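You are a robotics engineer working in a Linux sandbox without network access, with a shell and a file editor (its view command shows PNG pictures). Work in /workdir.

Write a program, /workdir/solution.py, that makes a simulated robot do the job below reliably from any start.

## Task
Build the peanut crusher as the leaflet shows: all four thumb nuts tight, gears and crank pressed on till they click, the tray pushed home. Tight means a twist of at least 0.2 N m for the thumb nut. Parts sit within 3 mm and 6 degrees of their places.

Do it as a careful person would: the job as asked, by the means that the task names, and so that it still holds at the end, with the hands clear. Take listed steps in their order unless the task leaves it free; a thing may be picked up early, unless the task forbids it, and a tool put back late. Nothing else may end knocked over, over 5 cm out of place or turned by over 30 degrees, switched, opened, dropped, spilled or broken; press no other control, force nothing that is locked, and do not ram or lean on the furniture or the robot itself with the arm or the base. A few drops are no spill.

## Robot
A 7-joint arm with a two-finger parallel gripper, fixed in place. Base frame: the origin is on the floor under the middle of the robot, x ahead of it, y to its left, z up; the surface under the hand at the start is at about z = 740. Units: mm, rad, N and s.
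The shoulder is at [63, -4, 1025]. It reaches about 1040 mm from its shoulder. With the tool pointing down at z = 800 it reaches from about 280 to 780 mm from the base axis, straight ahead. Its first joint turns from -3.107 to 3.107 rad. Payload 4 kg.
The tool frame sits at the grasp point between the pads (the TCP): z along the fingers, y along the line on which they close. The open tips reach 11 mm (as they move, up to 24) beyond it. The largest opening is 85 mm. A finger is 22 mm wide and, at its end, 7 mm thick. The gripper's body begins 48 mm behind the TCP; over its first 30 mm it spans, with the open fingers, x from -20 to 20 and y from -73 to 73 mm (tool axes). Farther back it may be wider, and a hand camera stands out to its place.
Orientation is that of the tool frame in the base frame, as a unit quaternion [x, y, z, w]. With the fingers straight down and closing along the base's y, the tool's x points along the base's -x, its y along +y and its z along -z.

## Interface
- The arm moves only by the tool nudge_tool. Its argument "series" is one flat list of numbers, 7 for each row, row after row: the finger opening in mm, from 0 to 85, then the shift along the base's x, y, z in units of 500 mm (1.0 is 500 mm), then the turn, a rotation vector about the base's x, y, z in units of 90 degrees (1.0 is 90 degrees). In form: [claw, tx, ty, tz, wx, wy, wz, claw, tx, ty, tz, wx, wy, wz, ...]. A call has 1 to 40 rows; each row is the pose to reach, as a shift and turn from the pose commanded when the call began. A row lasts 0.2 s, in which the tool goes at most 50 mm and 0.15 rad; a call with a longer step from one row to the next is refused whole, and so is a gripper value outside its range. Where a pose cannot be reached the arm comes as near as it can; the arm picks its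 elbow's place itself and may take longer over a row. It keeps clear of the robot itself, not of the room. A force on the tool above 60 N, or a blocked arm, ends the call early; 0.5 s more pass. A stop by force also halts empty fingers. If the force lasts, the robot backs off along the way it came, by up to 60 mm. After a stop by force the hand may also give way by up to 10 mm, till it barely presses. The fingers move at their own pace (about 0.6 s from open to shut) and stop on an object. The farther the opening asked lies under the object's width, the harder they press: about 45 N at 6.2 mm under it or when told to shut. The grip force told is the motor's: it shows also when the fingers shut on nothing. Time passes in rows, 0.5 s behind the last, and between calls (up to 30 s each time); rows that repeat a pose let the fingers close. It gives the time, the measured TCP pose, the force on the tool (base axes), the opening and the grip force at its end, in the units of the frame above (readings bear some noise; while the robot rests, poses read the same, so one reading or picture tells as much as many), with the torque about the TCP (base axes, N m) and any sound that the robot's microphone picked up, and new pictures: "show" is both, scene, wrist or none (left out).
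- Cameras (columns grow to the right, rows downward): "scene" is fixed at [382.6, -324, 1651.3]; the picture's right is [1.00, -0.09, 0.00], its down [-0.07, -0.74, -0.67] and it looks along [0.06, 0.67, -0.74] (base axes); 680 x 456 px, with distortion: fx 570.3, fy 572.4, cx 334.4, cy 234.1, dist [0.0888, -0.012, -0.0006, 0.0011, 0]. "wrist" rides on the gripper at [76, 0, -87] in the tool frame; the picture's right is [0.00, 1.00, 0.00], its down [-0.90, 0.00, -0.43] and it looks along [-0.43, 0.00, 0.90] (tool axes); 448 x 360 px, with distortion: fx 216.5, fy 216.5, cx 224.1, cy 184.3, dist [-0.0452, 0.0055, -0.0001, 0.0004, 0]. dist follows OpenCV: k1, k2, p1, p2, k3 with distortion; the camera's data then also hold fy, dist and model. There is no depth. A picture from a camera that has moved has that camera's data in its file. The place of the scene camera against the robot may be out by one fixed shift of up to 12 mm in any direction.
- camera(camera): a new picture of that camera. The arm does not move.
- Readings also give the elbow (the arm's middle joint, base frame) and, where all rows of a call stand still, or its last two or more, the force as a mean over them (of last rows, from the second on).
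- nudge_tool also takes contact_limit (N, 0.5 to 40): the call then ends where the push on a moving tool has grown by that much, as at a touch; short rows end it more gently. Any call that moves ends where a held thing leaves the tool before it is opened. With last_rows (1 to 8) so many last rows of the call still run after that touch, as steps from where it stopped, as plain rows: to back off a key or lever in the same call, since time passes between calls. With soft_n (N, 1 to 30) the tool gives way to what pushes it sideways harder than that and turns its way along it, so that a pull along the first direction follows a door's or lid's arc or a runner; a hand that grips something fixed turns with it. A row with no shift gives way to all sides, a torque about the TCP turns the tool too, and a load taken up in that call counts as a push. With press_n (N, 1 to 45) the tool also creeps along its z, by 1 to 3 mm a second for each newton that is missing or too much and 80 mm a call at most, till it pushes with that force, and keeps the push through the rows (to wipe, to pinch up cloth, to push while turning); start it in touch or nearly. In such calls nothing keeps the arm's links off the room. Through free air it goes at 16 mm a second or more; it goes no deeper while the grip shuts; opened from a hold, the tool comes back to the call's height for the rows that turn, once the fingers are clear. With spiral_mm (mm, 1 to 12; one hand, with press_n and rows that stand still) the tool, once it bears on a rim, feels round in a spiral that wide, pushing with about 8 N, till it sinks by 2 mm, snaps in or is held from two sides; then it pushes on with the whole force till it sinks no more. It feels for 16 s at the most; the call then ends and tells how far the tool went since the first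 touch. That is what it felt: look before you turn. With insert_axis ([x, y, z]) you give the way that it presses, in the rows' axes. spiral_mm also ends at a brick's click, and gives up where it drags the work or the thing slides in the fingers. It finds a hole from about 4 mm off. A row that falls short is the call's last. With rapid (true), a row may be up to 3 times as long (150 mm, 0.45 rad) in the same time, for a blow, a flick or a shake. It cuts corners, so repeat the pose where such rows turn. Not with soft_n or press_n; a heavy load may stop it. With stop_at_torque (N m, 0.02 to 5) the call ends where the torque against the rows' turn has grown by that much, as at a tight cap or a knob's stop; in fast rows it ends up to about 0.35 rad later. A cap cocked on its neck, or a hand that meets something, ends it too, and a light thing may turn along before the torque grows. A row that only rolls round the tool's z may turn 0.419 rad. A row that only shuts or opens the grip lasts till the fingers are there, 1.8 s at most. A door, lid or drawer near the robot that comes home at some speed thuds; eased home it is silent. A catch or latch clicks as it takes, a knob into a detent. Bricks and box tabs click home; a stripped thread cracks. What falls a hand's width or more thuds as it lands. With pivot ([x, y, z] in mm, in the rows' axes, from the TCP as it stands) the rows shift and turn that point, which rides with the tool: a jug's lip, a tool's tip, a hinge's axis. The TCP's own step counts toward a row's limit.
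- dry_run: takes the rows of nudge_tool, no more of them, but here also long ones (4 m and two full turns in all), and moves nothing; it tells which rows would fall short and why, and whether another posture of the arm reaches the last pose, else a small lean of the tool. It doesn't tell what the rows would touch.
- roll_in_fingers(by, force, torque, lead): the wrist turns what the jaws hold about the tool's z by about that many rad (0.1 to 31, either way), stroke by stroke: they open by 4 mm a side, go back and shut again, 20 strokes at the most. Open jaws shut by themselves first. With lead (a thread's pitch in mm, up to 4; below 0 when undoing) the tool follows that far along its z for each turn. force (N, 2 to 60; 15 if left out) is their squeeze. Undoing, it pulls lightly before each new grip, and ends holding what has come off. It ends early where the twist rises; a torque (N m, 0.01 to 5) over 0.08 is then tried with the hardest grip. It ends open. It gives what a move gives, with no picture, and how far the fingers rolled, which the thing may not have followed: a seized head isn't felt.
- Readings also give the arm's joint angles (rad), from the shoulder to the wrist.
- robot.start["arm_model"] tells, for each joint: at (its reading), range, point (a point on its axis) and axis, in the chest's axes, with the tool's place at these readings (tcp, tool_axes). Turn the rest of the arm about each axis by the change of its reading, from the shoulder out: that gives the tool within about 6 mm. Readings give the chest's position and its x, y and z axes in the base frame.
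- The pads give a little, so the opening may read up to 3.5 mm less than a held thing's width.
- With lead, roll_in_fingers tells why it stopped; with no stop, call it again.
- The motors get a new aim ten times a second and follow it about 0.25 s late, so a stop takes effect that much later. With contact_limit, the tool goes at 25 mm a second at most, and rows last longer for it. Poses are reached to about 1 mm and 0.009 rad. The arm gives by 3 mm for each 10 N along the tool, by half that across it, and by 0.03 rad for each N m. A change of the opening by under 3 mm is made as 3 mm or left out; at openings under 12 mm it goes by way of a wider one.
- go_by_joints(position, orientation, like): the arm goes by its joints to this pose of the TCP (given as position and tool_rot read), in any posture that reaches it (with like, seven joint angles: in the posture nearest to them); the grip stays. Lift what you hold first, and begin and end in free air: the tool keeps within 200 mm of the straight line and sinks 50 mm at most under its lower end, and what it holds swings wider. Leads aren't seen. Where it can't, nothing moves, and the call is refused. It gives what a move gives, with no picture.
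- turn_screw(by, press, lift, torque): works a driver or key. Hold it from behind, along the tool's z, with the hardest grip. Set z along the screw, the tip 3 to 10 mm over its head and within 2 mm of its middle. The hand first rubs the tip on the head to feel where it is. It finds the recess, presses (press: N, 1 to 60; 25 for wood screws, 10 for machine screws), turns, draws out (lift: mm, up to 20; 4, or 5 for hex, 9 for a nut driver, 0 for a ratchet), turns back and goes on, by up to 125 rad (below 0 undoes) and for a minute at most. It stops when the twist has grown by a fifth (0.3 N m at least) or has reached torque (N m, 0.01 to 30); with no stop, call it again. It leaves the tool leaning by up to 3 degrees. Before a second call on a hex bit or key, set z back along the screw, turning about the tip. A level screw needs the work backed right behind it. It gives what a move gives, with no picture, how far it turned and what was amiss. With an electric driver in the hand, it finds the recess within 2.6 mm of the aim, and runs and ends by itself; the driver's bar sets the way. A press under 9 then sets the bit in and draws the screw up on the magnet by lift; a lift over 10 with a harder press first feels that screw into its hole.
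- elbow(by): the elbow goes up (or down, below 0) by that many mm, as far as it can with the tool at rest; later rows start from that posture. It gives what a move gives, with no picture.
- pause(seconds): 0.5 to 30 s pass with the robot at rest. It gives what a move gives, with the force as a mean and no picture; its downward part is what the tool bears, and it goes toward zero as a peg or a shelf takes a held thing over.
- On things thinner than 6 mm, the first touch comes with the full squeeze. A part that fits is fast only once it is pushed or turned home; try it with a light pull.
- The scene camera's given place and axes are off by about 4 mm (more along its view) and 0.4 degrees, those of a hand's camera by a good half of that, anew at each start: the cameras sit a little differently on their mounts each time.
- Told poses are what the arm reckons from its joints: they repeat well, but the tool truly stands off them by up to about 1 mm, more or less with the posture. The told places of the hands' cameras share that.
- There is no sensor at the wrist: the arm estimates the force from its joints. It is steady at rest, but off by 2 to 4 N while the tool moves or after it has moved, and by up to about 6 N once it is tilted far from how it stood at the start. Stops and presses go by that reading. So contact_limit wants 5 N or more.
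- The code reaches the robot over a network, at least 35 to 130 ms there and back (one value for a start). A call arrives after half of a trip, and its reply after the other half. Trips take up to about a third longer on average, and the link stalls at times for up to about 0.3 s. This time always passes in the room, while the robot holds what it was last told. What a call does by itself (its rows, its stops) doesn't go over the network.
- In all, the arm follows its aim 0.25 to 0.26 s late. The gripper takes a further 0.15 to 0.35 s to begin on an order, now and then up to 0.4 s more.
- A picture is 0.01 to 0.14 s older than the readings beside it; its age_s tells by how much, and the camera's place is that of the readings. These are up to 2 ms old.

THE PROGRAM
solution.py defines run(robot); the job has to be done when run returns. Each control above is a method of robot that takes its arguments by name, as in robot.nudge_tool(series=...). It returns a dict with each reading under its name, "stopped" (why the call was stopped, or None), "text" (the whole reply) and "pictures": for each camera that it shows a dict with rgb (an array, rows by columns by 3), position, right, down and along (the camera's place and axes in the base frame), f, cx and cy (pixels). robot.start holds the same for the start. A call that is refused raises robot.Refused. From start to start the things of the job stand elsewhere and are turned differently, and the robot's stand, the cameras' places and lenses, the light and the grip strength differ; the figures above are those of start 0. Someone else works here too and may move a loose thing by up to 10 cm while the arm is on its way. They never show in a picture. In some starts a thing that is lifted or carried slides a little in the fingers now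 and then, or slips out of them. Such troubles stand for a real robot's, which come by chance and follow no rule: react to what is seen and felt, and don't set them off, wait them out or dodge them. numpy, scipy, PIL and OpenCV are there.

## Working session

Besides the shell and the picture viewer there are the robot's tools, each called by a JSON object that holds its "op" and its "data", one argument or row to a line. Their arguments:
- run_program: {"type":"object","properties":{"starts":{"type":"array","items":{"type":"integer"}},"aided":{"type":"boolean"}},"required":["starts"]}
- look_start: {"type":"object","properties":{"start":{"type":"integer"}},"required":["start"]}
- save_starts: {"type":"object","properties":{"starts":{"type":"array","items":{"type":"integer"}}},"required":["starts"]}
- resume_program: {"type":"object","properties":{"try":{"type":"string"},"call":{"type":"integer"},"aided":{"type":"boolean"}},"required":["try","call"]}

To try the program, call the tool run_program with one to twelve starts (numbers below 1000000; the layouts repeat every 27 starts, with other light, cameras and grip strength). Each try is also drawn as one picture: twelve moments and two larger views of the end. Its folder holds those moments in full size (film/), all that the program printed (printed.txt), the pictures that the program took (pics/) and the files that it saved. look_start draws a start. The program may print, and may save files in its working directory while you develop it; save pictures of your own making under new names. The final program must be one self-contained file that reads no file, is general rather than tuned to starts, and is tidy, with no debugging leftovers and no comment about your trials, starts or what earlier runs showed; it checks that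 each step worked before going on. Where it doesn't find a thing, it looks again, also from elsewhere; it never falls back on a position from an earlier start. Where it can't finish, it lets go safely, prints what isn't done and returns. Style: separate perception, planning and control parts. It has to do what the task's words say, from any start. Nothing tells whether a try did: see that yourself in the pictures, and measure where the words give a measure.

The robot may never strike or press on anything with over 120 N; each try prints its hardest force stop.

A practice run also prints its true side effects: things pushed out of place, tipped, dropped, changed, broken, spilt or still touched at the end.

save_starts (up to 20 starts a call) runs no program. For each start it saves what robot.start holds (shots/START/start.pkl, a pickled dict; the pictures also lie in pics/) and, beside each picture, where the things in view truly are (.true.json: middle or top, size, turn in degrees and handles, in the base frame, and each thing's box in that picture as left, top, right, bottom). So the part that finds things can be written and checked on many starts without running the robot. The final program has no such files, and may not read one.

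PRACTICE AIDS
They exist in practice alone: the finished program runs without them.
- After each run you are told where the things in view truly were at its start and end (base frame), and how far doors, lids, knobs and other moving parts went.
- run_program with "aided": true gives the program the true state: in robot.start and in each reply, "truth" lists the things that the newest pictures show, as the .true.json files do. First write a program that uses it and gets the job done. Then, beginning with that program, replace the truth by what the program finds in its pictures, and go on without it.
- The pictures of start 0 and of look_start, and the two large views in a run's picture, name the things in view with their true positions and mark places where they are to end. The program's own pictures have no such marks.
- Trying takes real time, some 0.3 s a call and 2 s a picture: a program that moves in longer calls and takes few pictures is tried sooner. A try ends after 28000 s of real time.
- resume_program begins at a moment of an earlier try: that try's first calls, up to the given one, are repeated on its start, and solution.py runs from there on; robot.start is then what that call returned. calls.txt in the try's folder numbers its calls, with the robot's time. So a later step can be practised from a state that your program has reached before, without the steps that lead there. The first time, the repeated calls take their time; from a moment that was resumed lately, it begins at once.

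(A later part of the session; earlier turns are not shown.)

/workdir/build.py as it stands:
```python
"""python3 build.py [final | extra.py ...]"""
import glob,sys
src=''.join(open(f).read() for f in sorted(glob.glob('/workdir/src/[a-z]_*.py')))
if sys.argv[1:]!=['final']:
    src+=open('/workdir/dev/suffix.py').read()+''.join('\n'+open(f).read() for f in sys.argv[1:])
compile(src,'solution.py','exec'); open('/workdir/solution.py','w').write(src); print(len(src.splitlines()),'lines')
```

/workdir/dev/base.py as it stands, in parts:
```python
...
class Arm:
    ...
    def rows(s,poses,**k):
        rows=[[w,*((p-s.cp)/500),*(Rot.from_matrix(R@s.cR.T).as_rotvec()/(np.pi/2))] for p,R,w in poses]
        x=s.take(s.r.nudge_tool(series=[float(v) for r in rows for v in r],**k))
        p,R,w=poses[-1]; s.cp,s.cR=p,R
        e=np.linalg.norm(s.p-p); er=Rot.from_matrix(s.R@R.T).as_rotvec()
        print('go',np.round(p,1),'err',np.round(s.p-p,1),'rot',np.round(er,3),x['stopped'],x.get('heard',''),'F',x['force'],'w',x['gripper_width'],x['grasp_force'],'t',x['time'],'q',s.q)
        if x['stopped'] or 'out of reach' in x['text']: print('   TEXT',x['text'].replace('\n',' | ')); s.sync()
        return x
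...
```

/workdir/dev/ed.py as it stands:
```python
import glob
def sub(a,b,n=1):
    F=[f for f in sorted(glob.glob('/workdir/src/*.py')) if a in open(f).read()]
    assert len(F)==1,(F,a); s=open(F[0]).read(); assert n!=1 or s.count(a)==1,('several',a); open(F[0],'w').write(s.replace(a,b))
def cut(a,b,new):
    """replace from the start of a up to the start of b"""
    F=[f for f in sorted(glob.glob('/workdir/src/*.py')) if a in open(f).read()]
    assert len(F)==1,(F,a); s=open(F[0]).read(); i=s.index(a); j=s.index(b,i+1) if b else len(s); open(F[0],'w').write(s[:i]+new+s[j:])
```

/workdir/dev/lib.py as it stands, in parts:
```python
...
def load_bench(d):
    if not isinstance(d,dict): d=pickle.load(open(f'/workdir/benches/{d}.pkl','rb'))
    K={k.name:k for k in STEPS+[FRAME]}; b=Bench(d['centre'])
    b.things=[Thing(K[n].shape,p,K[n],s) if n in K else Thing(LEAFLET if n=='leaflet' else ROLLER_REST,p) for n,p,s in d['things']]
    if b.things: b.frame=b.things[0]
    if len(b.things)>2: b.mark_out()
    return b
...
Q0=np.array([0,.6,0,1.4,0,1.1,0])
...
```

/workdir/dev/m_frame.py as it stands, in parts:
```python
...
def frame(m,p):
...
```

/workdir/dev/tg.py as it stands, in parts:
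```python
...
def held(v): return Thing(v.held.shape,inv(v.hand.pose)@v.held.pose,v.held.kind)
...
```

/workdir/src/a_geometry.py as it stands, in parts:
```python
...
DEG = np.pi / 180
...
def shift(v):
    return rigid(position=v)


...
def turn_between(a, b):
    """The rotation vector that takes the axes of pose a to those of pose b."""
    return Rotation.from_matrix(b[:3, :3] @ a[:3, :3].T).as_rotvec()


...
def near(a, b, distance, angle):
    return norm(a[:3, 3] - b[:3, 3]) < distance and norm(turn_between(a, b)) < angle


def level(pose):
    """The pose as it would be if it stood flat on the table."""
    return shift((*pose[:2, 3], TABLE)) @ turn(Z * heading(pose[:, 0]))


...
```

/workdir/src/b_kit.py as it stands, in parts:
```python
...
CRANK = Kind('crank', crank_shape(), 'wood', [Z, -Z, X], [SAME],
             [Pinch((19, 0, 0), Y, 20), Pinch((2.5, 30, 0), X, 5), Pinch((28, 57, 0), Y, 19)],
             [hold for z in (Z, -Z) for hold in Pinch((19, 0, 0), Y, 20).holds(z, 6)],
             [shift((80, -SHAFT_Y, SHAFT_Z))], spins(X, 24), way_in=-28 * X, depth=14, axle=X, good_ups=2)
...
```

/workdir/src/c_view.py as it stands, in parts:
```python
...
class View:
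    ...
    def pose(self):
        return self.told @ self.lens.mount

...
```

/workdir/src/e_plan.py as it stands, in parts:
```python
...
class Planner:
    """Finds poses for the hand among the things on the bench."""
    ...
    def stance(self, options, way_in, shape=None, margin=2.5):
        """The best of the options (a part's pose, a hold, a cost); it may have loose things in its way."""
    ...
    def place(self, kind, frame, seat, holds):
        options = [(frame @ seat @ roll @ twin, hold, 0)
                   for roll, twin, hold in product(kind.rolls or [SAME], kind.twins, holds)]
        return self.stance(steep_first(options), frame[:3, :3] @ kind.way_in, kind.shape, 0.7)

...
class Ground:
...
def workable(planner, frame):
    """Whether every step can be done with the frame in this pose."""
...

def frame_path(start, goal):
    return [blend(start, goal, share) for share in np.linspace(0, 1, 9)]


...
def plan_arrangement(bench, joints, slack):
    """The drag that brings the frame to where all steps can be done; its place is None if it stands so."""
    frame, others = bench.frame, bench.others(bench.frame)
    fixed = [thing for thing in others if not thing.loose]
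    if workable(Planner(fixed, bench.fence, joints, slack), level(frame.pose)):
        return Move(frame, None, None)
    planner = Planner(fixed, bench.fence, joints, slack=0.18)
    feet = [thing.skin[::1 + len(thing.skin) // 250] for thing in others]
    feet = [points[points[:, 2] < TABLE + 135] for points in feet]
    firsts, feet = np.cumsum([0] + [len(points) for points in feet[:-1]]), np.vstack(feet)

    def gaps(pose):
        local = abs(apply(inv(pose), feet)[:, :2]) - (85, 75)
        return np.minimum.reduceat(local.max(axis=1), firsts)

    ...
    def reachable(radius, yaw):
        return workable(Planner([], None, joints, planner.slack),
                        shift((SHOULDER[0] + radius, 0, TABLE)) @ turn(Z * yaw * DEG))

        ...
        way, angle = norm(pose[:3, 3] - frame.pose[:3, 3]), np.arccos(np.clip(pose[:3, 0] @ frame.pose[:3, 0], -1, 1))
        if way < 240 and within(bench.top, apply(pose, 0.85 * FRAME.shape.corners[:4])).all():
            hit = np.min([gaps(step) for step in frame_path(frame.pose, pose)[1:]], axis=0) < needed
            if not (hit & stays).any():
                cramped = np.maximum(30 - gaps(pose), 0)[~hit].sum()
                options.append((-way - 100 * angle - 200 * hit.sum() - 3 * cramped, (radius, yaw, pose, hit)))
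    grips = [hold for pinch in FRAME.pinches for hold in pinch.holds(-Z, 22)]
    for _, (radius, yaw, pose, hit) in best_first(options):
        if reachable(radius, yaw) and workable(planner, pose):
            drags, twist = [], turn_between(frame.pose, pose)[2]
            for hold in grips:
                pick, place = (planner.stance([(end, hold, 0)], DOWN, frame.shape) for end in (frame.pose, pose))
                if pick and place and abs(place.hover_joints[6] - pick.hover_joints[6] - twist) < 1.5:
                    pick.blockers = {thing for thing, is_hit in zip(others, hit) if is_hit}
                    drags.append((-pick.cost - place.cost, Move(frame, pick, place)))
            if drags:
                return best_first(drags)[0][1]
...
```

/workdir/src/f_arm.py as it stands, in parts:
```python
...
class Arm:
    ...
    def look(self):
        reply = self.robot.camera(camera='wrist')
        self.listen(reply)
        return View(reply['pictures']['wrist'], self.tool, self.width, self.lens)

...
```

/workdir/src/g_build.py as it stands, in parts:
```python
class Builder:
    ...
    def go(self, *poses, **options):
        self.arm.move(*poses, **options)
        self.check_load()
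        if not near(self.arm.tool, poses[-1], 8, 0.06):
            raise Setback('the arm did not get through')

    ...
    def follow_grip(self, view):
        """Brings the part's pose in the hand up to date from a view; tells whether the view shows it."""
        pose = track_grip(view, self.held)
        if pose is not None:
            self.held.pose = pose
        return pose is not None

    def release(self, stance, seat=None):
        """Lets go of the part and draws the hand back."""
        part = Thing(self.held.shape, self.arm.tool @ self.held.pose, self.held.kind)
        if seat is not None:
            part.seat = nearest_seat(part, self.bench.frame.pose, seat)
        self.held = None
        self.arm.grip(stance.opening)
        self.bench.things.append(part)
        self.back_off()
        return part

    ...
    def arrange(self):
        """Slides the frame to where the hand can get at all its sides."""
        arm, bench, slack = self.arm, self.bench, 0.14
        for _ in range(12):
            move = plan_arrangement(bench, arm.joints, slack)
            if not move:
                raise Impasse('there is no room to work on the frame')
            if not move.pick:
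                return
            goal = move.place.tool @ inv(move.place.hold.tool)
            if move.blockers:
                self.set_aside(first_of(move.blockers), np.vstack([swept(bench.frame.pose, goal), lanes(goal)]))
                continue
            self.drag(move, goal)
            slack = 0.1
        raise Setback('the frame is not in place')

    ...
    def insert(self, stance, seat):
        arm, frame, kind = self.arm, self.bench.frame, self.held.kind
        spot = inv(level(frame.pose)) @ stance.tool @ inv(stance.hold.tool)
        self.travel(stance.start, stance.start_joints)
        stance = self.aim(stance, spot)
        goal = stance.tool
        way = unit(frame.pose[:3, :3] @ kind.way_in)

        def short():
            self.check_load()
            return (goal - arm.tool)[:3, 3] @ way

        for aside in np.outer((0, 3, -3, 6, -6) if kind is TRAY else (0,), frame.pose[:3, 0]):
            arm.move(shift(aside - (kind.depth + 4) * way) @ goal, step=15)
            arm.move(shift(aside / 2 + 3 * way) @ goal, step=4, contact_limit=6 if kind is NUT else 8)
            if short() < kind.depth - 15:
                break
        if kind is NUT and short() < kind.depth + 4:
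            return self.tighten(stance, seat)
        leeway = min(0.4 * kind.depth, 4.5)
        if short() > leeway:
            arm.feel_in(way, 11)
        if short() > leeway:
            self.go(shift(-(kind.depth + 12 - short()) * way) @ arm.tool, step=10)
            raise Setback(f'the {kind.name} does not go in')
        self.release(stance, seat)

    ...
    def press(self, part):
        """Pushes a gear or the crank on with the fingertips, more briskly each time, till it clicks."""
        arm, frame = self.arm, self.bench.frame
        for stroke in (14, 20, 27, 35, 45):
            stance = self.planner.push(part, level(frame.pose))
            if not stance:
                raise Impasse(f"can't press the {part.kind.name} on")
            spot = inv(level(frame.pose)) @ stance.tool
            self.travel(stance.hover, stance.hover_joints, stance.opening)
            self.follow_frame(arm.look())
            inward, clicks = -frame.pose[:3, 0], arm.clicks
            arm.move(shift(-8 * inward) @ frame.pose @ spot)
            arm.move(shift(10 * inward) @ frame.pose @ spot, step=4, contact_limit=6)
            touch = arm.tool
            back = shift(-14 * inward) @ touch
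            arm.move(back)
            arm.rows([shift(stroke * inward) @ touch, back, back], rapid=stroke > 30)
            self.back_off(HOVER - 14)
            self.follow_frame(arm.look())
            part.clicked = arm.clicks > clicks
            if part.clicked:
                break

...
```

```bash
cd /workdir/dev; python3 - <<'EOF'
from ed import *
sub('''def frame_path(start, goal):''','''def workable_around(planner, frame, leeway):
    """Whether every step can be done even if the frame stands somewhat off this pose."""
    return all(workable(planner, shift(leeway * way) @ frame) for way in (0 * X, X, -X, Y, -Y))


def frame_path(start, goal):''')
sub("if workable(Planner(fixed, bench.fence, joints, slack), level(frame.pose)):","if workable_around(Planner(fixed, bench.fence, joints, slack), level(frame.pose), 4):")
sub("planner = Planner(fixed, bench.fence, joints, slack=0.18)","planner = Planner(fixed, bench.fence, joints, slack=0.16)")
sub("if reachable(radius, yaw) and workable(planner, pose):","if reachable(radius, yaw) and workable_around(planner, pose, 13):")
sub("arm, bench, slack = self.arm, self.bench, 0.14","arm, bench, slack = self.arm, self.bench, 0.13")
sub("            slack = 0.1\n","            slack = 0.09\n")
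sub("for stroke in (14, 20, 27, 35, 45):","for stroke in (13, 16, 20, 24):")
sub("arm.rows([shift(stroke * inward) @ touch, back, back], rapid=stroke > 30)","arm.rows([shift(stroke * inward) @ touch, back, back])")
sub('''        goal = stance.tool
        way = unit''','''        goal, clicks = stance.tool, arm.clicks
        way = unit''')
sub('''        if short() > leeway:
            self.go(shift(-(kind.depth + 12 - short()) * way) @ arm.tool, step=10)
''','''        if short() > leeway or kind is CRANK and arm.clicks == clicks and self.has_given_way():
            self.go(shift(-(kind.depth + 12 - short()) * way) @ arm.tool, step=10)
''')
sub('''    def release(self, stance, seat=None):''','''    def has_given_way(self):
        """Whether the part has moved in the fingers since it was last seen there."""
        before = self.held.pose
        return not self.follow_grip(self.arm.look()) or not near(self.held.pose, before, 4, 0.17)

    def release(self, stance, seat=None):''')
EOF
cat mkbench.py; cat mockbot.py | head -50; nproc; free -g
```

```text
"""mkbench.py RUN : benches from the first view after the survey"""
import sys,glob,pickle
for d in sorted(glob.glob(f'/workdir/runs/{int(sys.argv[1]):03d}_*')):
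    s=int(d.split('start')[1])
    for f in sorted(glob.glob(d+'/v*.pkl')):
        v=pickle.load(open(f,'rb'))
        if len(v['things'])>=19:
            pickle.dump(dict(centre=v['centre'],things=v['things']),open(f'/workdir/benches/{s%27}.pkl','wb')); print(s%27,len(v['things']),end='; '); break
# kinematic stand-in for the robot (exec'd after the program)
LIM=np.array([3.107,2.24,3.107,2.57,3.107,2.09,3.107])
def ik(q,T):
    q=q.copy()
    for _ in range(12):
        P=tool_pose(q); e=np.r_[(T-P)[:3,3]/300,turn_between(P,T)]
        if norm(e)<2e-4: break
        J=np.column_stack([np.r_[(Q-P)[:3,3]/300,turn_between(P,Q)]/1e-4 for Q in (tool_pose(q+1e-4*d) for d in np.eye(7))])
        free=np.ones(7,bool)
        for _ in range(3):
            Jf=J*free; d=Jf.T@np.linalg.solve(Jf@Jf.T+1e-4*np.eye(6),e); bad=(abs(q+d)>LIM)&free
            if not bad.any(): break
            free&=~bad
        q=np.clip(q+d*min(1,.3/abs(d).max()),-LIM,LIM)
    return q
class Mock:
    class Refused(Exception): pass
    def __init__(s,start): s.start=start; s.q=np.array(start['joint angles']); s.w=85; s.t=0; s.pic=start['pictures']['wrist']; s.watch=lambda T,why:None; s.hold=lambda:None; s.mount=inv(rigid(Rotation.from_quat(start['tool_rot']).as_matrix(),start['position']))@camera_pose(s.pic)
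    def reply(s,**k):
        T=tool_pose(s.q); return dict(dict(position=T[:3,3].round(1).tolist(),tool_rot=Rotation.from_matrix(T[:3,:3]).as_quat().tolist(),gripper_width=round(s.w,1),force=[],time=s.t,text='',stopped=None),**{'joint angles':s.q.tolist()},**k)
    def camera(s,camera):
        C=tool_pose(s.q)@s.mount; return dict(pictures={camera:dict(s.pic,right=C[:3,0],down=C[:3,1],along=C[:3,2],position=C[:3,3])})
    def nudge_tool(s,series,contact_limit=None,rapid=None,**k):
        R=np.reshape(series,(-1,7)); assert len(R)<=40; T0=prev=tool_pose(s.q); s.t+=.5+.2*len(R); x={}; poses=[]
        for r in R:
            T=rigid((turn(r[4:]*np.pi/2)@T0)[:3,:3],T0[:3,3]+r[1:4]*500)
            if not near(prev,T,150 if rapid else 50,.15): raise s.Refused('step')
            prev=T; poses.append(T)
        if R[0,0]<s.w-.5: s.w=max(R[0,0],s.hold() or 0)
        else: s.w=R[0,0]
        for T in poses:
            s.q=ik(s.q,T); s.watch(tool_pose(s.q),'touch' if contact_limit or rapid is not None else 'rows')
            if not near(tool_pose(s.q),T,3,.03): x['text']='out of reach'; break
        return s.reply(**x,**({'heard':'snap'} if rapid is not None else {}))
    def go_by_joints(s,position,orientation,like):
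        T=rigid(Rotation.from_quat(orientation).as_matrix(),position); q=ik(nearest_posture(T,np.array(like)),T)
        if not near(tool_pose(q),T,2,.02): raise s.Refused('reach')
        P=[tool_pose(j) for j in np.linspace(s.q,q,int(abs(q-s.q).max()/.06)+2)]
        if min(p[2,3] for p in P)<min(P[0][2,3],P[-1][2,3])-50: raise s.Refused('sinks')
        for p in P: s.watch(p,'joints')
        s.t+=1+abs(q-s.q).max(); s.q=q; return s.reply()
    def roll_in_fingers(s,**k):
        s.q=ik(s.q,shift(-4.5*Z)@tool_pose(s.q)); s.t+=170; s.w=36; return s.reply(stopped='the twist rose to the torque',**{'fingers rolled':38})
2
               total        used        free      shared  buff/cache   available
Mem:               3           0           3           0           0           3
Swap:              0           0           0
```

```bash
cd /workdir/dev; cat > ta.py <<'EOF'
exec(open('lib.py').read())
for s in map(int,sys.argv[1:]):
    b=load_bench(s); t=time.process_time(); m=plan_arrangement(b,Q0,0.13)
    if m and m.pick:
        g=m.place.tool@inv(m.place.hold.tool); print(s,'move %.0f mm %.0f deg'%(norm((g-b.frame.pose)[:3,3]),turn_between(b.frame.pose,g)[2]/DEG),[x.kind.name for x in m.blockers],'%.0fs'%(time.process_time()-t),flush=True)
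    else: print(s,m and 'stays','%.0fs'%(time.process_time()-t),flush=True)
EOF
(timeout 560 python3 ta.py 1 2 3 4 5 6 7 8 9 10 11 12 > /tmp/a1 2>&1 &); timeout 560 python3 ta.py 13 14 15 16 17 18 19 20 21 22 23 24 25; sleep 5; cat /tmp/a1
```

```text
13 move 37 mm -50 deg [] 23s
14 move 49 mm 119 deg ['small white gear'] 32s
15 move 33 mm -46 deg [] 26s
16 move 16 mm -44 deg [] 28s
17 move 57 mm -51 deg [] 25s
18 move 44 mm -68 deg ['clamp bar'] 24s
19 move 19 mm 11 deg [] 18s
20 move 2 mm -63 deg ['clamp bar'] 25s
21 move 29 mm -54 deg [] 22s
22 move 59 mm -22 deg ['small white gear'] 29s
23 move 12 mm -56 deg [] 20s
24 stays 2s
25 stays 2s
1 move 58 mm 58 deg [] 22s
2 move 60 mm 76 deg ['large blue gear'] 28s
3 move 48 mm -18 deg ['small white gear'] 21s
4 move 72 mm -163 deg [] 55s
5 move 12 mm -130 deg [] 38s
6 stays 2s
7 move 28 mm -74 deg ['crank'] 27s
8 move 32 mm -66 deg ['bearing block'] 23s
9 move 58 mm 146 deg [] 34s
10 move 31 mm -65 deg [] 19s
```

```bash
cd /workdir/dev; cat /tmp/a1 | tail -2; python3 - <<'EOF'
s=open('mockbot.py').read()
s=s.replace("s.t+=.5+.2*len(R); x={}; poses=[]","s.t+=.5+.2*len(R); x={}; poses=[]\n        if len(R)==3 and norm(R[0,1:4])>.03 and norm(R[2,1:4])<.004: rapid=False")
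open('mockbot.py','w').write(s)
EOF
(timeout 560 python3 m1.py 11 > /tmp/a1 2>&1 &); timeout 560 python3 m1.py 14; sleep 20; cat /tmp/a1; cd ..; python3 build.py
```

```text
10 move 31 mm -65 deg [] 19s
11 move 68 mm 37 deg [] 34s
The peanut crusher is built.
14 t 1182 calls 402 cpu 79 aside 5 drag 1 refused 0 short 0 {('rows', 'short black roller'): 4}
The peanut crusher is built.
11 t 1166 calls 387 cpu 49 aside 3 drag 1 refused 0 short 0 {('rows', 'short black roller'): 4, ('rows', 'clamp bar'): 8}
12 move 3 mm -63 deg ['clamp bar'] 24s
2228 lines
```

```bash
cd /tmp/mock/11; grep -n -B7 -A3 -m1 "HIT rows clamp" log.txt | cut -c1-220
```

```text
299-  #204 t597 11r o17 d[-116.5, -235.8, 27.9] err[-0.0, -0.0, -0.0]  p[601.4, -92.7, 921.1] F[] w24.4 q[-0.1, 0.7, 0.1, 1.3, -0.1, 1.2, 0.9]
300-  #205 t598 2r o17 d[0.0, 0.0, -10.0] err[-0.0, -0.0, -0.0]  p[601.4, -92.7, 911.1] F[] w24.4 q[-0.1, 0.7, 0.1, 1.3, -0.1, 1.1, 0.9]
301-  < aim St([601.4, -92.7, 892.1, 39.5, 0.0, 180.0] q[-0.2, 0.7, 0.0, 1.3, 0.0, 1.1, 0.9] o42 c0.1 b[]) (0.0s) 
302-  #207 t599 2r o17 d[-0.0, 0.0, -8.0] err[-0.0, -0.0, -0.0]  p[601.4, -92.7, 903.1] F[] w24.4 q[-0.1, 0.7, 0.1, 1.3, -0.1, 1.1, 0.9]
303-  #208 t600 5r o17 d[0.0, 0.0, -14.0] err[-0.0, 0.1, -0.0] {'contact_limit': 6} p[601.4, -92.6, 889.1] F[] w24.4 q[-0.1, 0.7, 0.1, 1.4, -0.1, 1.1, 0.9]
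304-  > tighten St([601.4, -92.7, 892.1, 39.5, 0.0, 180.0] q[-0.2, 0.7, 0.0, 1.3, 0.0, 1.1, 0.9] o42 c0.1 b[]) [-50.5, 48.0, 124.0, 0.0, 0.0, 0.0]
305-   #209 t770 roll_in_fingers38 {'by': 31, 'lead': 1.1, 'torque': 0.3} p[601.4, -92.6, 884.6] F[] w36 q[-0.1, 0.7, 0.1, 1.4, -0.1, 1.1, 0.9] STOP the twist rose to the torque
306:   HIT rows clamp bar@[570.9, -55.6, 852.0, -140.5, 0.0, 0.0] [601.4, -92.6, 884.6, 39.5, 0.0, 180.0]
307-   HIT rows clamp bar@[570.9, -55.6, 852.0, -140.5, 0.0, 0.0] [601.4, -92.6, 884.6, 39.5, 0.0, 180.0]
308-   HIT rows clamp bar@[570.9, -55.6, 852.0, -140.5, 0.0, 0.0] [601.4, -92.6, 884.6, 39.5, 0.0, 180.0]
309-   HIT rows clamp bar@[570.9, -55.6, 852.0, -140.5, 0.0, 0.0] [601.4, -92.6, 884.6, 39.5, 0.0, 180.0]
```

{"op": "run_program", "data": {
  "starts": [149,150,151,152,153,154,155,156,157,158,159,160],
  "aided": true
}}

```text
start 149: the program ran to its end; ended at 1673 s after 486 calls; force stops 0; side effects: none; picture: runs/031_start149/film.png
truly, at the start (base frame, mm): crusher frame middle [677.0, 198.0, 805.0], turned 109.0 degrees; bearing block middle [431.0, 149.0, 752.0], turned 41.0 degrees; bearing block middle [445.0, 424.0, 752.0], turned -9.0 degrees; bearing block middle [545.0, 20.0, 752.0], turned 22.0 degrees; bearing block middle [224.0, 333.0, 752.0], turned -128.0 degrees; long silver roller middle [371.0, 250.0, 765.0], turned -154.0 degrees; short black roller middle [431.0, 289.0, 765.0], turned -154.0 degrees; clamp bar middle [531.0, 334.0, 751.0], turned 54.0 degrees; clamp bar middle [581.0, 382.0, 751.0], turned -134.0 degrees; hopper middle [910.0, -100.0, 780.0], turned 44.0 degrees; catch tray middle [818.0, 60.0, 760.0], turned 153.0 degrees; thumb nut middle [512.0, 137.0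, 747.0], turned 178.0 degrees; thumb nut middle [345.0, 397.0, 747.0], turned -143.0 degrees; thumb nut middle [256.0, 384.0, 747.0], turned -99.0 degrees; thumb nut middle [229.0, 442.0, 747.0], turned 175.0 degrees; small white gear middle [560.0, 90.0, 746.0], turned 86.0 degrees
truly, at the end (base frame, mm): crusher frame middle [630.0, 186.0, 805.0], turned -108.0 degrees; bearing block middle [597.0, 144.0, 840.0], turned -108.0 degrees; bearing block middle [628.0, 240.0, 840.0], turned -108.0 degrees; long silver roller middle [607.0, 177.0, 841.0], turned 162.0 degrees; short black roller middle [646.0, 174.0, 841.0], turned 162.0 degrees; clamp bar middle [614.0, 139.0, 863.0], turned 72.0 degrees; clamp bar middle [644.0, 234.0, 863.0], turned -108.0 degrees; hopper middle [629.0, 187.0, 901.0], turned 72.0 degrees; catch tray middle [621.0, 188.0, 772.0], turned -107.0 degrees; thumb nut middle [599.0, 248.0, 871.0], turned -131.0 degrees; thumb nut middle [660.0, 124.0, 871.0], turned 155.0 degrees; thumb nut middle [691.0, 219.0, 871.0], turned -162.0 degrees; thumb nut middle [569.0, 153.0, 871.0], turned 109.0 degrees; small white gear middle [591.0, 125.0, 841.0], turned 162.0 degrees; large blue gear middle [627.0, 114.0, 841.0], turned 162.0 degrees; crank middle [580.0, 92.0, 813.0], turned 162.0 degrees
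Trying again: a part slipped out of the fingers.
Trying again: the frame is not where it was.
The peanut crusher is built.

start 150: the program ran to its end; ended at 1508 s after 418 calls; force stops 0; side effects: none; picture: runs/031_start150/film.png
truly, at the start (base frame, mm): crusher frame middle [533.0, -80.0, 805.0], turned -90.0 degrees; bearing block middle [416.0, -97.0, 752.0], turned 90.0 degrees; bearing block middle [382.0, 186.0, 752.0], turned 46.0 degrees; bearing block middle [649.0, 25.0, 752.0], turned -37.0 degrees; bearing block middle [608.0, 311.0, 752.0], turned -9.0 degrees; long silver roller middle [457.0, 125.0, 765.0], turned 176.0 degrees; short black roller middle [530.0, 129.0, 765.0], turned 176.0 degrees; clamp bar middle [623.0, 193.0, 751.0], turned -150.0 degrees; clamp bar middle [413.0, 271.0, 751.0], turned -110.0 degrees; hopper middle [369.0, -186.0, 780.0], turned -91.0 degrees; catch tray middle [557.0, -256.0, 760.0], turned 81.0 degrees; thumb nut middle [495.0, 403.0, 747.0], turned 80.0 degrees; thumb nut middle [539.0, 313.0, 747.0], turned -112.0 degrees; thumb nut middle [745.0, 191.0, 747.0], turned -174.0 degrees; thumb nut middle [636.0, 402.0, 747.0], turned -113.0 degrees; small white gear middle [672.0, -138.0, 746.0], turned 59.0 degrees
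truly, at the end (base frame, mm): crusher frame middle [576.0, -83.0, 805.0], turned -138.0 degrees; bearing block middle [601.0, -35.0, 840.0], turned -138.0 degrees; bearing block middle [526.0, -103.0, 840.0], turned -138.0 degrees; long silver roller middle [552.0, -79.0, 841.0], turned 132.0 degrees; short black roller middle [584.0, -101.0, 841.0], turned 132.0 degrees; clamp bar middle [613.0, -49.0, 863.0], turned -138.0 degrees; clamp bar middle [538.0, -116.0, 863.0], turned -138.0 degrees; hopper middle [576.0, -83.0, 901.0], turned -138.0 degrees; catch tray middle [569.0, -76.0, 772.0], turned -138.0 degrees; thumb nut middle [506.0, -81.0, 871.0], turned 19.0 degrees; thumb nut middle [571.0, -152.0, 871.0], turned -175.0 degrees; thumb nut middle [580.0, -13.0, 871.0], turned 153.0 degrees; thumb nut middle [645.0, -84.0, 871.0], turned -180.0 degrees; small white gear middle [512.0, -116.0, 841.0], turned 132.0 degrees; large blue gear middle [537.0, -143.0, 841.0], turned 132.0 degrees; crank middle [485.0, -139.0, 813.0], turned 132.0 degrees
The peanut crusher is built.

start 151: the program ran to its end; ended at 1695 s after 471 calls; force stops 0; side effects: none; picture: runs/031_start151/film.png
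truly, at the start (base frame, mm): crusher frame middle [402.0, 301.0, 805.0], turned -54.0 degrees; bearing block middle [109.0, 500.0, 752.0], turned -149.0 degrees; bearing block middle [580.0, 254.0, 752.0], turned -130.0 degrees; bearing block middle [133.0, 417.0, 752.0], turned -149.0 degrees; bearing block middle [58.0, 564.0, 752.0], turned 58.0 degrees; long silver roller middle [223.0, 454.0, 765.0], turned -130.0 degrees; short black roller middle [262.0, 515.0, 765.0], turned -130.0 degrees; clamp bar middle [285.0, 723.0, 751.0], turned -111.0 degrees; clamp bar middle [395.0, 471.0, 751.0], turned 41.0 degrees; hopper middle [665.0, 40.0, 780.0], turned -146.0 degrees; catch tray middle [757.0, 166.0, 760.0], turned -144.0 degrees; thumb nut middle [130.0, 562.0, 747.0], turned -28.0 degrees; thumb nut middle [364.0, 628.0, 747.0], turned -29.0 degrees; thumb nut middle [156.0, 321.0, 747.0], turned 79.0 degrees; thumb nut middle [88.0, 386.0, 747.0], turned -94.0 degrees; small white gear middle [372.0, 104.0, 746.0], turned -69.0 degrees
truly, at the end (base frame, mm): crusher frame middle [395.0, 294.0, 805.0], turned -99.0 degrees; bearing block middle [369.0, 247.0, 840.0], turned 81.0 degrees; bearing block middle [384.0, 347.0, 840.0], turned 81.0 degrees; long silver roller middle [374.0, 282.0, 841.0], turned 171.0 degrees; short black roller middle [413.0, 285.0, 841.0], turned 171.0 degrees; clamp bar middle [403.0, 344.0, 863.0], turned -99.0 degrees; clamp bar middle [387.0, 245.0, 863.0], turned 81.0 degrees; hopper middle [396.0, 294.0, 901.0], turned -99.0 degrees; catch tray middle [386.0, 296.0, 772.0], turned -99.0 degrees; thumb nut middle [355.0, 351.0, 871.0], turned 51.0 degrees; thumb nut middle [340.0, 252.0, 871.0], turned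 -74.0 degrees; thumb nut middle [450.0, 336.0, 871.0], turned 22.0 degrees; thumb nut middle [435.0, 238.0, 871.0], turned -163.0 degrees; small white gear middle [366.0, 228.0, 841.0], turned -9.0 degrees; large blue gear middle [403.0, 223.0, 841.0], turned 171.0 degrees; crank middle [360.0, 194.0, 813.0], turned 171.0 degrees
Trying again: a part slipped out of the fingers.
Trying again: a part slipped out of the fingers.
Trying again: the thumb nut was missed.
Trying again: a part slipped out of the fingers.
The peanut crusher is built.

start 152: the program ran to its end; ended at 1622 s after 455 calls; force stops 0; side effects: none; picture: runs/031_start152/film.png
truly, at the start (base frame, mm): crusher frame middle [574.0, 175.0, 805.0], turned -50.0 degrees; bearing block middle [594.0, 325.0, 752.0], turned 151.0 degrees; bearing block middle [337.0, 536.0, 752.0], turned 7.0 degrees; bearing block middle [444.0, 29.0, 752.0], turned -36.0 degrees; bearing block middle [409.0, 498.0, 752.0], turned 88.0 degrees; long silver roller middle [348.0, 244.0, 765.0], turned -150.0 degrees; short black roller middle [407.0, 288.0, 765.0], turned -150.0 degrees; clamp bar middle [422.0, 688.0, 751.0], turned 121.0 degrees; clamp bar middle [483.0, 422.0, 751.0], turned -16.0 degrees; hopper middle [951.0, 70.0, 780.0], turned 122.0 degrees; catch tray middle [665.0, 23.0, 760.0], turned 154.0 degrees; thumb nut middle [229.0, 500.0, 747.0], turned -157.0 degrees; thumb nut middle [224.0, 288.0, 747.0], turned 163.0 degrees; thumb nut middle [364.0, 458.0, 747.0], turned 86.0 degrees; thumb nut middle [215.0, 356.0, 747.0], turned -159.0 degrees; small white gear middle [588.0, -80.0, 746.0], turned 82.0 degrees
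truly, at the end (base frame, mm): crusher frame middle [609.0, 190.0, 805.0], turned -99.0 degrees; bearing block middle [583.0, 143.0, 840.0], turned 81.0 degrees; bearing block middle [599.0, 242.0, 840.0], turned -99.0 degrees; long silver roller middle [588.0, 178.0, 841.0], turned 171.0 degrees; short black roller middle [627.0, 180.0, 841.0], turned 170.0 degrees; clamp bar middle [617.0, 239.0, 863.0], turned 80.0 degrees; clamp bar middle [600.0, 140.0, 863.0], turned -100.0 degrees; hopper middle [610.0, 190.0, 901.0], turned 81.0 degrees; catch tray middle [600.0, 192.0, 772.0], turned -99.0 degrees; thumb nut middle [554.0, 148.0, 871.0], turned -63.0 degrees; thumb nut middle [570.0, 247.0, 871.0], turned 89.0 degrees; thumb nut middle [649.0, 132.0, 871.0], turned 33.0 degrees; thumb nut middle [665.0, 231.0, 871.0], turned 149.0 degrees; small white gear middle [580.0, 124.0, 841.0], turned -9.0 degrees; large blue gear middle [616.0, 118.0, 841.0], turned 170.0 degrees; crank middle [574.0, 89.0, 813.0], turned -4.0 degrees
Trying again: the bearing block was missed.
Trying again: the hopper does not go in.
The peanut crusher is built.

start 153: the program ran to its end; ended at 1648 s after 493 calls; force stops 0; side effects: none; picture: runs/031_start153/film.png
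truly, at the start (base frame, mm): crusher frame middle [483.0, -330.0, 805.0], turned -90.0 degrees; bearing block middle [500.0, 20.0, 752.0], turned 114.0 degrees; bearing block middle [358.0, -85.0, 752.0], turned 118.0 degrees; bearing block middle [652.0, 66.0, 752.0], turned -104.0 degrees; bearing block middle [341.0, -369.0, 752.0], turned -159.0 degrees; long silver roller middle [440.0, -122.0, 765.0], turned 178.0 degrees; short black roller middle [512.0, -115.0, 765.0], turned 178.0 degrees; clamp bar middle [589.0, -205.0, 751.0], turned 1.0 degrees; clamp bar middle [636.0, -259.0, 751.0], turned 178.0 degrees; hopper middle [568.0, -658.0, 780.0], turned -13.0 degrees; catch tray middle [598.0, -509.0, 760.0], turned -106.0 degrees; thumb nut middle [350.0, 42.0, 747.0], turned -15.0 degrees; thumb nut middle [604.0, -98.0, 747.0], turned -56.0 degrees; thumb nut middle [415.0, -7.0, 747.0], turned -64.0 degrees; thumb nut middle [560.0, 122.0, 747.0], turned 96.0 degrees; small white gear middle [358.0, -447.0, 746.0], turned 120.0 degrees
truly, at the end (base frame, mm): crusher frame middle [486.0, -367.0, 805.0], turned -160.0 degrees; bearing block middle [527.0, -332.0, 840.0], turned 20.0 degrees; bearing block middle [432.0, -367.0, 840.0], turned -160.0 degrees; long silver roller middle [465.0, -355.0, 841.0], turned 110.0 degrees; short black roller middle [486.0, -387.0, 841.0], turned 110.0 degrees; clamp bar middle [439.0, -383.0, 863.0], turned 20.0 degrees; clamp bar middle [533.0, -350.0, 863.0], turned -160.0 degrees; hopper middle [486.0, -367.0, 901.0], turned 20.0 degrees; catch tray middle [481.0, -358.0, 772.0], turned -160.0 degrees; thumb nut middle [516.0, -304.0, 871.0], turned 129.0 degrees; thumb nut middle [455.0, -429.0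, 871.0], turned -115.0 degrees; thumb nut middle [549.0, -394.0, 871.0], turned -122.0 degrees; thumb nut middle [422.0, -339.0, 871.0], turned -21.0 degrees; small white gear middle [414.0, -373.0, 841.0], turned -70.0 degrees; large blue gear middle [427.0, -408.0, 841.0], turned -70.0 degrees; crank middle [381.0, -385.0, 813.0], turned 110.0 degrees
Trying again: the thumb nut did not take on its stud.
Trying again: the thumb nut had to be pushed clear.
The peanut crusher is built.

start 154: the program ran to its end; ended at 1431 s after 393 calls; force stops 0; side effects: none; picture: runs/031_start154/film.png
truly, at the start (base frame, mm): crusher frame middle [614.0, 228.0, 805.0], turned -138.0 degrees; bearing block middle [420.0, 486.0, 752.0], turned 56.0 degrees; bearing block middle [663.0, 97.0, 752.0], turned -163.0 degrees; bearing block middle [550.0, 6.0, 752.0], turned 130.0 degrees; bearing block middle [151.0, 367.0, 752.0], turned -139.0 degrees; long silver roller middle [329.0, 168.0, 765.0], turned -135.0 degrees; short black roller middle [374.0, 225.0, 765.0], turned -135.0 degrees; clamp bar middle [471.0, 406.0, 751.0], turned -5.0 degrees; clamp bar middle [631.0, 380.0, 751.0], turned -140.0 degrees; hopper middle [803.0, -113.0, 780.0], turned 140.0 degrees; catch tray middle [743.0, 38.0, 760.0], turned -48.0 degrees; thumb nut middle [297.0, 479.0, 747.0], turned -143.0 degrees; thumb nut middle [507.0, 497.0, 747.0], turned 99.0 degrees; thumb nut middle [315.0, 321.0, 747.0], turned 12.0 degrees; thumb nut middle [300.0, 375.0, 747.0], turned -114.0 degrees; small white gear middle [492.0, 296.0, 746.0], turned -41.0 degrees
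truly, at the end (base frame, mm): crusher frame middle [597.0, 231.0, 805.0], turned -127.0 degrees; bearing block middle [552.0, 203.0, 840.0], turned 53.0 degrees; bearing block middle [613.0, 283.0, 840.0], turned -127.0 degrees; long silver roller middle [574.0, 230.0, 841.0], turned 143.0 degrees; short black roller middle [608.0, 215.0, 841.0], turned 143.0 degrees; clamp bar middle [568.0, 192.0, 863.0], turned 52.0 degrees; clamp bar middle [629.0, 271.0, 863.0], turned -127.0 degrees; hopper middle [598.0, 233.0, 901.0], turned -128.0 degrees; catch tray middle [591.0, 238.0, 772.0], turned -128.0 degrees; thumb nut middle [529.0, 221.0, 871.0], turned 168.0 degrees; thumb nut middle [605.0, 163.0, 871.0], turned 42.0 degrees; thumb nut middle [589.0, 300.0, 871.0], turned -29.0 degrees; thumb nut middle [666.0, 242.0, 871.0], turned -167.0 degrees; small white gear middle [541.0, 187.0, 841.0], turned -37.0 degrees; large blue gear middle [570.0, 165.0, 841.0], turned 143.0 degrees; crank middle [518.0, 160.0, 813.0], turned 142.0 degrees
Trying again: the small white gear has slid in the fingers.
The peanut crusher is built.

start 155: the program ran to its end; ended at 1572 s after 452 calls; force stops 0; side effects: none; picture: runs/031_start155/film.png
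truly, at the start (base frame, mm): crusher frame middle [635.0, 177.0, 805.0], turned -49.0 degrees; bearing block middle [454.0, 28.0, 752.0], turned 64.0 degrees; bearing block middle [336.0, 413.0, 752.0], turned 106.0 degrees; bearing block middle [155.0, 332.0, 752.0], turned -138.0 degrees; bearing block middle [516.0, 365.0, 752.0], turned -126.0 degrees; long silver roller middle [412.0, 242.0, 765.0], turned -135.0 degrees; short black roller middle [457.0, 299.0, 765.0], turned -135.0 degrees; clamp bar middle [549.0, 259.0, 751.0], turned -45.0 degrees; clamp bar middle [521.0, 543.0, 751.0], turned -141.0 degrees; hopper middle [945.0, 58.0, 780.0], turned -146.0 degrees; catch tray middle [752.0, 8.0, 760.0], turned -139.0 degrees; thumb nut middle [454.0, 123.0, 747.0], turned 102.0 degrees; thumb nut middle [308.0, 263.0, 747.0], turned -122.0 degrees; thumb nut middle [363.0, 182.0, 747.0], turned -148.0 degrees; thumb nut middle [365.0, 539.0, 747.0], turned 120.0 degrees; small white gear middle [542.0, -31.0, 746.0], turned -86.0 degrees
truly, at the end (base frame, mm): crusher frame middle [638.0, 181.0, 805.0], turned -110.0 degrees; bearing block middle [603.0, 140.0, 840.0], turned 69.0 degrees; bearing block middle [639.0, 234.0, 840.0], turned -111.0 degrees; long silver roller middle [616.0, 173.0, 841.0], turned 159.0 degrees; short black roller middle [654.0, 168.0, 841.0], turned 159.0 degrees; clamp bar middle [621.0, 134.0, 863.0], turned -110.0 degrees; clamp bar middle [656.0, 228.0, 863.0], turned -110.0 degrees; hopper middle [639.0, 181.0, 901.0], turned -110.0 degrees; catch tray middle [630.0, 184.0, 772.0], turned -110.0 degrees; thumb nut middle [576.0, 150.0, 871.0], turned 56.0 degrees; thumb nut middle [701.0, 211.0, 871.0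], turned -160.0 degrees; thumb nut middle [611.0, 244.0, 871.0], turned -175.0 degrees; thumb nut middle [666.0, 117.0, 871.0], turned 52.0 degrees; small white gear middle [596.0, 122.0, 841.0], turned -21.0 degrees; large blue gear middle [632.0, 109.0, 841.0], turned 159.0 degrees; crank middle [584.0, 89.0, 813.0], turned 158.0 degrees
Trying again: the bearing block was missed.
The peanut crusher is built.

start 156: the program ran to its end; ended at 1562 s after 420 calls; force stops 0; side effects: none; picture: runs/031_start156/film.png
truly, at the start (base frame, mm): crusher frame middle [558.0, 177.0, 805.0], turned -53.0 degrees; bearing block middle [671.0, 248.0, 752.0], turned 57.0 degrees; bearing block middle [314.0, 276.0, 752.0], turned -176.0 degrees; bearing block middle [446.0, 94.0, 752.0], turned 56.0 degrees; bearing block middle [163.0, 408.0, 752.0], turned -122.0 degrees; long silver roller middle [384.0, 334.0, 765.0], turned -116.0 degrees; short black roller middle [408.0, 403.0, 765.0], turned -116.0 degrees; clamp bar middle [540.0, 394.0, 751.0], turned -48.0 degrees; clamp bar middle [484.0, 607.0, 751.0], turned -119.0 degrees; hopper middle [801.0, -95.0, 780.0], turned 121.0 degrees; catch tray middle [731.0, 53.0, 760.0], turned 138.0 degrees; thumb nut middle [340.0, 195.0, 747.0], turned 132.0 degrees; thumb nut middle [273.0, 209.0, 747.0], turned -134.0 degrees; thumb nut middle [276.0, 452.0, 747.0], turned -106.0 degrees; thumb nut middle [411.0, 552.0, 747.0], turned 120.0 degrees; small white gear middle [643.0, -18.0, 746.0], turned 164.0 degrees
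truly, at the end (base frame, mm): crusher frame middle [545.0, 200.0, 805.0], turned -104.0 degrees; long silver roller middle [523.0, 189.0, 841.0], turned 166.0 degrees; short black roller middle [561.0, 189.0, 841.0], turned 166.0 degrees; clamp bar middle [531.0, 151.0, 863.0], turned -104.0 degrees; clamp bar middle [556.0, 248.0, 863.0], turned -104.0 degrees; hopper middle [566.0, 195.0, 902.0], turned -104.0 degrees; catch tray middle [731.0, 53.0, 760.0], turned 138.0 degrees; thumb nut middle [510.0, 260.0, 871.0], turned -165.0 degrees; thumb nut middle [486.0, 163.0, 871.0], turned 10.0 degrees; thumb nut middle [579.0, 139.0, 871.0], turned 51.0 degrees; small white gear middle [509.0, 136.0, 841.0], turned -14.0 degrees; large blue gear middle [546.0, 127.0, 841.0], turned 166.0 degrees; crank middle [500.0, 103.0, 813.0], turned 165.0 degrees; roller rest middle [386.0, 373.0, 746.0], turned -26.0 degrees
Trying again: the frame is not where it was.
Stopped: can't find the frame.
Not done: hopper, catch tray.

start 157: the program ran to its end; ended at 1504 s after 423 calls; force stops 0; side effects: none; picture: runs/031_start157/film.png
truly, at the start (base frame, mm): crusher frame middle [688.0, 202.0, 805.0], turned -81.0 degrees; bearing block middle [636.0, -56.0, 752.0], turned 100.0 degrees; bearing block middle [378.0, 153.0, 752.0], turned -22.0 degrees; bearing block middle [667.0, 6.0, 752.0], turned 62.0 degrees; bearing block middle [471.0, 438.0, 752.0], turned 125.0 degrees; long silver roller middle [382.0, 270.0, 765.0], turned -160.0 degrees; short black roller middle [447.0, 303.0, 765.0], turned -160.0 degrees; clamp bar middle [331.0, 558.0, 751.0], turned -180.0 degrees; clamp bar middle [601.0, 377.0, 751.0], turned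 125.0 degrees; hopper middle [1015.0, 10.0, 780.0], turned -150.0 degrees; catch tray middle [863.0, 89.0, 760.0], turned -47.0 degrees; thumb nut middle [516.0, 410.0, 747.0], turned -107.0 degrees; thumb nut middle [320.0, 405.0, 747.0], turned -15.0 degrees; thumb nut middle [434.0, 649.0, 747.0], turned 53.0 degrees; thumb nut middle [248.0, 386.0, 747.0], turned 131.0 degrees; small white gear middle [553.0, 119.0, 746.0], turned -103.0 degrees
truly, at the end (base frame, mm): crusher frame middle [639.0, 186.0, 805.0], turned -100.0 degrees; bearing block middle [630.0, 239.0, 840.0], turned -100.0 degrees; bearing block middle [612.0, 140.0, 840.0], turned 80.0 degrees; long silver roller middle [618.0, 174.0, 841.0], turned 170.0 degrees; short black roller middle [656.0, 176.0, 841.0], turned 170.0 degrees; clamp bar middle [648.0, 236.0, 863.0], turned 80.0 degrees; clamp bar middle [629.0, 137.0, 863.0], turned 80.0 degrees; hopper middle [639.0, 187.0, 901.0], turned -101.0 degrees; catch tray middle [629.0, 187.0, 772.0], turned -101.0 degrees; thumb nut middle [677.0, 128.0, 871.0], turned -150.0 degrees; thumb nut middle [583.0, 146.0, 871.0], turned -69.0 degrees; thumb nut middle [601.0, 244.0, 871.0], turned -7.0 degrees; thumb nut middle [695.0, 227.0, 871.0], turned 75.0 degrees; small white gear middle [608.0, 121.0, 841.0], turned -10.0 degrees; large blue gear middle [645.0, 114.0, 841.0], turned 170.0 degrees; crank middle [602.0, 86.0, 813.0], turned 169.0 degrees
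The peanut crusher is built.

start 158: the program ran to its end; ended at 2205 s after 621 calls; force stops 0; side effects: none; picture: runs/031_start158/film.png
truly, at the start (base frame, mm): crusher frame middle [630.0, 225.0, 805.0], turned -52.0 degrees; bearing block middle [280.0, 399.0, 752.0], turned -140.0 degrees; bearing block middle [250.0, 355.0, 752.0], turned -79.0 degrees; bearing block middle [435.0, 529.0, 752.0], turned 88.0 degrees; bearing block middle [489.0, 471.0, 752.0], turned -126.0 degrees; long silver roller middle [434.0, 302.0, 765.0], turned -119.0 degrees; short black roller middle [462.0, 370.0, 765.0], turned -119.0 degrees; clamp bar middle [538.0, 72.0, 751.0], turned 8.0 degrees; clamp bar middle [349.0, 618.0, 751.0], turned -58.0 degrees; hopper middle [1012.0, 158.0, 780.0], turned 107.0 degrees; catch tray middle [803.0, 51.0, 760.0], turned 32.0 degrees; thumb nut middle [599.0, 398.0, 747.0], turned 73.0 degrees; thumb nut middle [456.0, 158.0, 747.0], turned -118.0 degrees; thumb nut middle [396.0, 501.0, 747.0], turned -123.0 degrees; thumb nut middle [649.0, 430.0, 747.0], turned 43.0 degrees; small white gear middle [758.0, -105.0, 746.0], turned -38.0 degrees
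truly, at the end (base frame, mm): crusher frame middle [609.0, 250.0, 805.0], turned -94.0 degrees; bearing block middle [594.0, 302.0, 840.0], turned -94.0 degrees; bearing block middle [631.0, 299.0, 840.0], turned -94.0 degrees; long silver roller middle [590.0, 236.0, 841.0], turned -4.0 degrees; short black roller middle [628.0, 242.0, 841.0], turned 176.0 degrees; clamp bar middle [605.0, 200.0, 863.0], turned 86.0 degrees; clamp bar middle [611.0, 301.0, 863.0], turned -94.0 degrees; hopper middle [1012.0, 158.0, 780.0], turned 107.0 degrees; catch tray middle [444.0, 510.0, 760.0], turned 62.0 degrees; thumb nut middle [653.0, 197.0, 871.0], turned 28.0 degrees; thumb nut middle [660.0, 297.0, 871.0], turned -122.0 degrees; thumb nut middle [557.0, 203.0, 871.0], turned -169.0 degrees; thumb nut middle [564.0, 303.0, 871.0], turned -2.0 degrees; small white gear middle [586.0, 182.0, 841.0], turned -4.0 degrees; large blue gear middle [623.0, 179.0, 841.0], turned -4.0 degrees; crank middle [613.0, 153.0, 757.0], turned 1.0 degrees
Trying again: the crank is not at its seat.
Trying again: the crank was missed.
Trying again: the crank was missed.
Trying again: the crank was missed.
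Trying again: the crank was missed.
Trying again: the crank was missed.
Trying again: the crank was missed.
Trying again: a part slipped out of the fingers.
Trying again: the crank is not where it was.
Trying again: the crank is out of reach.
Stopped: a step failed again and again.
Not done: crank, hopper, catch tray.

start 159: the program ran to its end; ended at 1373 s after 378 calls; force stops 0; side effects: none; picture: runs/031_start159/film.png
truly, at the start (base frame, mm): crusher frame middle [608.0, 52.0, 805.0], turned -130.0 degrees; bearing block middle [166.0, 365.0, 752.0], turned 3.0 degrees; bearing block middle [480.0, 383.0, 752.0], turned -176.0 degrees; bearing block middle [677.0, 176.0, 752.0], turned -105.0 degrees; bearing block middle [534.0, 199.0, 752.0], turned -93.0 degrees; long silver roller middle [373.0, 208.0, 765.0], turned -153.0 degrees; short black roller middle [433.0, 248.0, 765.0], turned -153.0 degrees; clamp bar middle [585.0, 287.0, 751.0], turned 70.0 degrees; clamp bar middle [557.0, 563.0, 751.0], turned -167.0 degrees; hopper middle [867.0, -99.0, 780.0], turned -46.0 degrees; catch tray middle [828.0, 62.0, 760.0], turned -44.0 degrees; thumb nut middle [588.0, 440.0, 747.0], turned 152.0 degrees; thumb nut middle [227.0, 282.0, 747.0], turned -138.0 degrees; thumb nut middle [296.0, 176.0, 747.0], turned -112.0 degrees; thumb nut middle [355.0, 393.0, 747.0], turned 147.0 degrees; small white gear middle [709.0, 228.0, 746.0], turned -51.0 degrees
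truly, at the end (base frame, mm): crusher frame middle [610.0, 54.0, 805.0], turned -130.0 degrees; bearing block middle [628.0, 105.0, 840.0], turned -130.0 degrees; bearing block middle [563.0, 28.0, 840.0], turned -130.0 degrees; long silver roller middle [586.0, 55.0, 841.0], turned 140.0 degrees; short black roller middle [620.0, 37.0, 841.0], turned 140.0 degrees; clamp bar middle [578.0, 17.0, 863.0], turned 50.0 degrees; clamp bar middle [642.0, 93.0, 863.0], turned -130.0 degrees; hopper middle [611.0, 55.0, 901.0], turned 50.0 degrees; catch tray middle [602.0, 60.0, 772.0], turned -131.0 degrees; thumb nut middle [614.0, -15.0, 871.0], turned 87.0 degrees; thumb nut middle [679.0, 61.0, 871.0], turned 148.0 degrees; thumb nut middle [605.0, 123.0, 871.0], turned -150.0 degrees; thumb nut middle [541.0, 47.0, 871.0], turned 91.0 degrees; small white gear middle [550.0, 13.0, 841.0], turned -40.0 degrees; large blue gear middle [579.0, -11.0, 841.0], turned -40.0 degrees; crank middle [527.0, -13.0, 813.0], turned 139.0 degrees
The peanut crusher is built.

start 160: the program ran to its end; ended at 1419 s after 394 calls; force stops 1, the hardest at 60 N; side effects: none; picture: runs/031_start160/film.png
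truly, at the start (base frame, mm): crusher frame middle [518.0, -267.0, 805.0], turned -176.0 degrees; bearing block middle [299.0, -162.0, 752.0], turned 21.0 degrees; bearing block middle [389.0, 53.0, 752.0], turned -9.0 degrees; bearing block middle [586.0, 43.0, 752.0], turned 83.0 degrees; bearing block middle [384.0, 155.0, 752.0], turned -55.0 degrees; long silver roller middle [379.0, -69.0, 765.0], turned 171.0 degrees; short black roller middle [451.0, -72.0, 765.0], turned 171.0 degrees; clamp bar middle [619.0, -94.0, 751.0], turned 27.0 degrees; clamp bar middle [490.0, 103.0, 751.0], turned 172.0 degrees; hopper middle [590.0, -668.0, 780.0], turned -27.0 degrees; catch tray middle [544.0, -482.0, 760.0], turned -178.0 degrees; thumb nut middle [306.0, -243.0, 747.0], turned 22.0 degrees; thumb nut middle [286.0, 81.0, 747.0], turned -129.0 degrees; thumb nut middle [619.0, 120.0, 747.0], turned 163.0 degrees; thumb nut middle [696.0, 202.0, 747.0], turned 133.0 degrees; small white gear middle [382.0, -326.0, 746.0], turned 169.0 degrees
truly, at the end (base frame, mm): crusher frame middle [520.0, -268.0, 805.0], turned -176.0 degrees; bearing block middle [569.0, -246.0, 840.0], turned 4.0 degrees; bearing block middle [468.0, -253.0, 840.0], turned -176.0 degrees; long silver roller middle [503.0, -251.0, 841.0], turned 94.0 degrees; short black roller middle [514.0, -287.0, 841.0], turned 94.0 degrees; clamp bar middle [470.0, -270.0, 863.0], turned 4.0 degrees; clamp bar middle [570.0, -264.0, 863.0], turned -176.0 degrees; hopper middle [520.0, -268.0, 901.0], turned 3.0 degrees; catch tray middle [519.0, -259.0, 772.0], turned -176.0 degrees; thumb nut middle [573.0, -312.0, 871.0], turned 22.0 degrees; thumb nut middle [566.0, -217.0, 871.0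], turned 174.0 degrees; thumb nut middle [473.0, -319.0, 871.0], turned 92.0 degrees; thumb nut middle [467.0, -223.0, 871.0], turned 75.0 degrees; small white gear middle [449.0, -254.0, 841.0], turned -86.0 degrees; large blue gear middle [451.0, -291.0, 841.0], turned 94.0 degrees; crank middle [414.0, -255.0, 813.0], turned 93.0 degrees
The peanut crusher is built.
```

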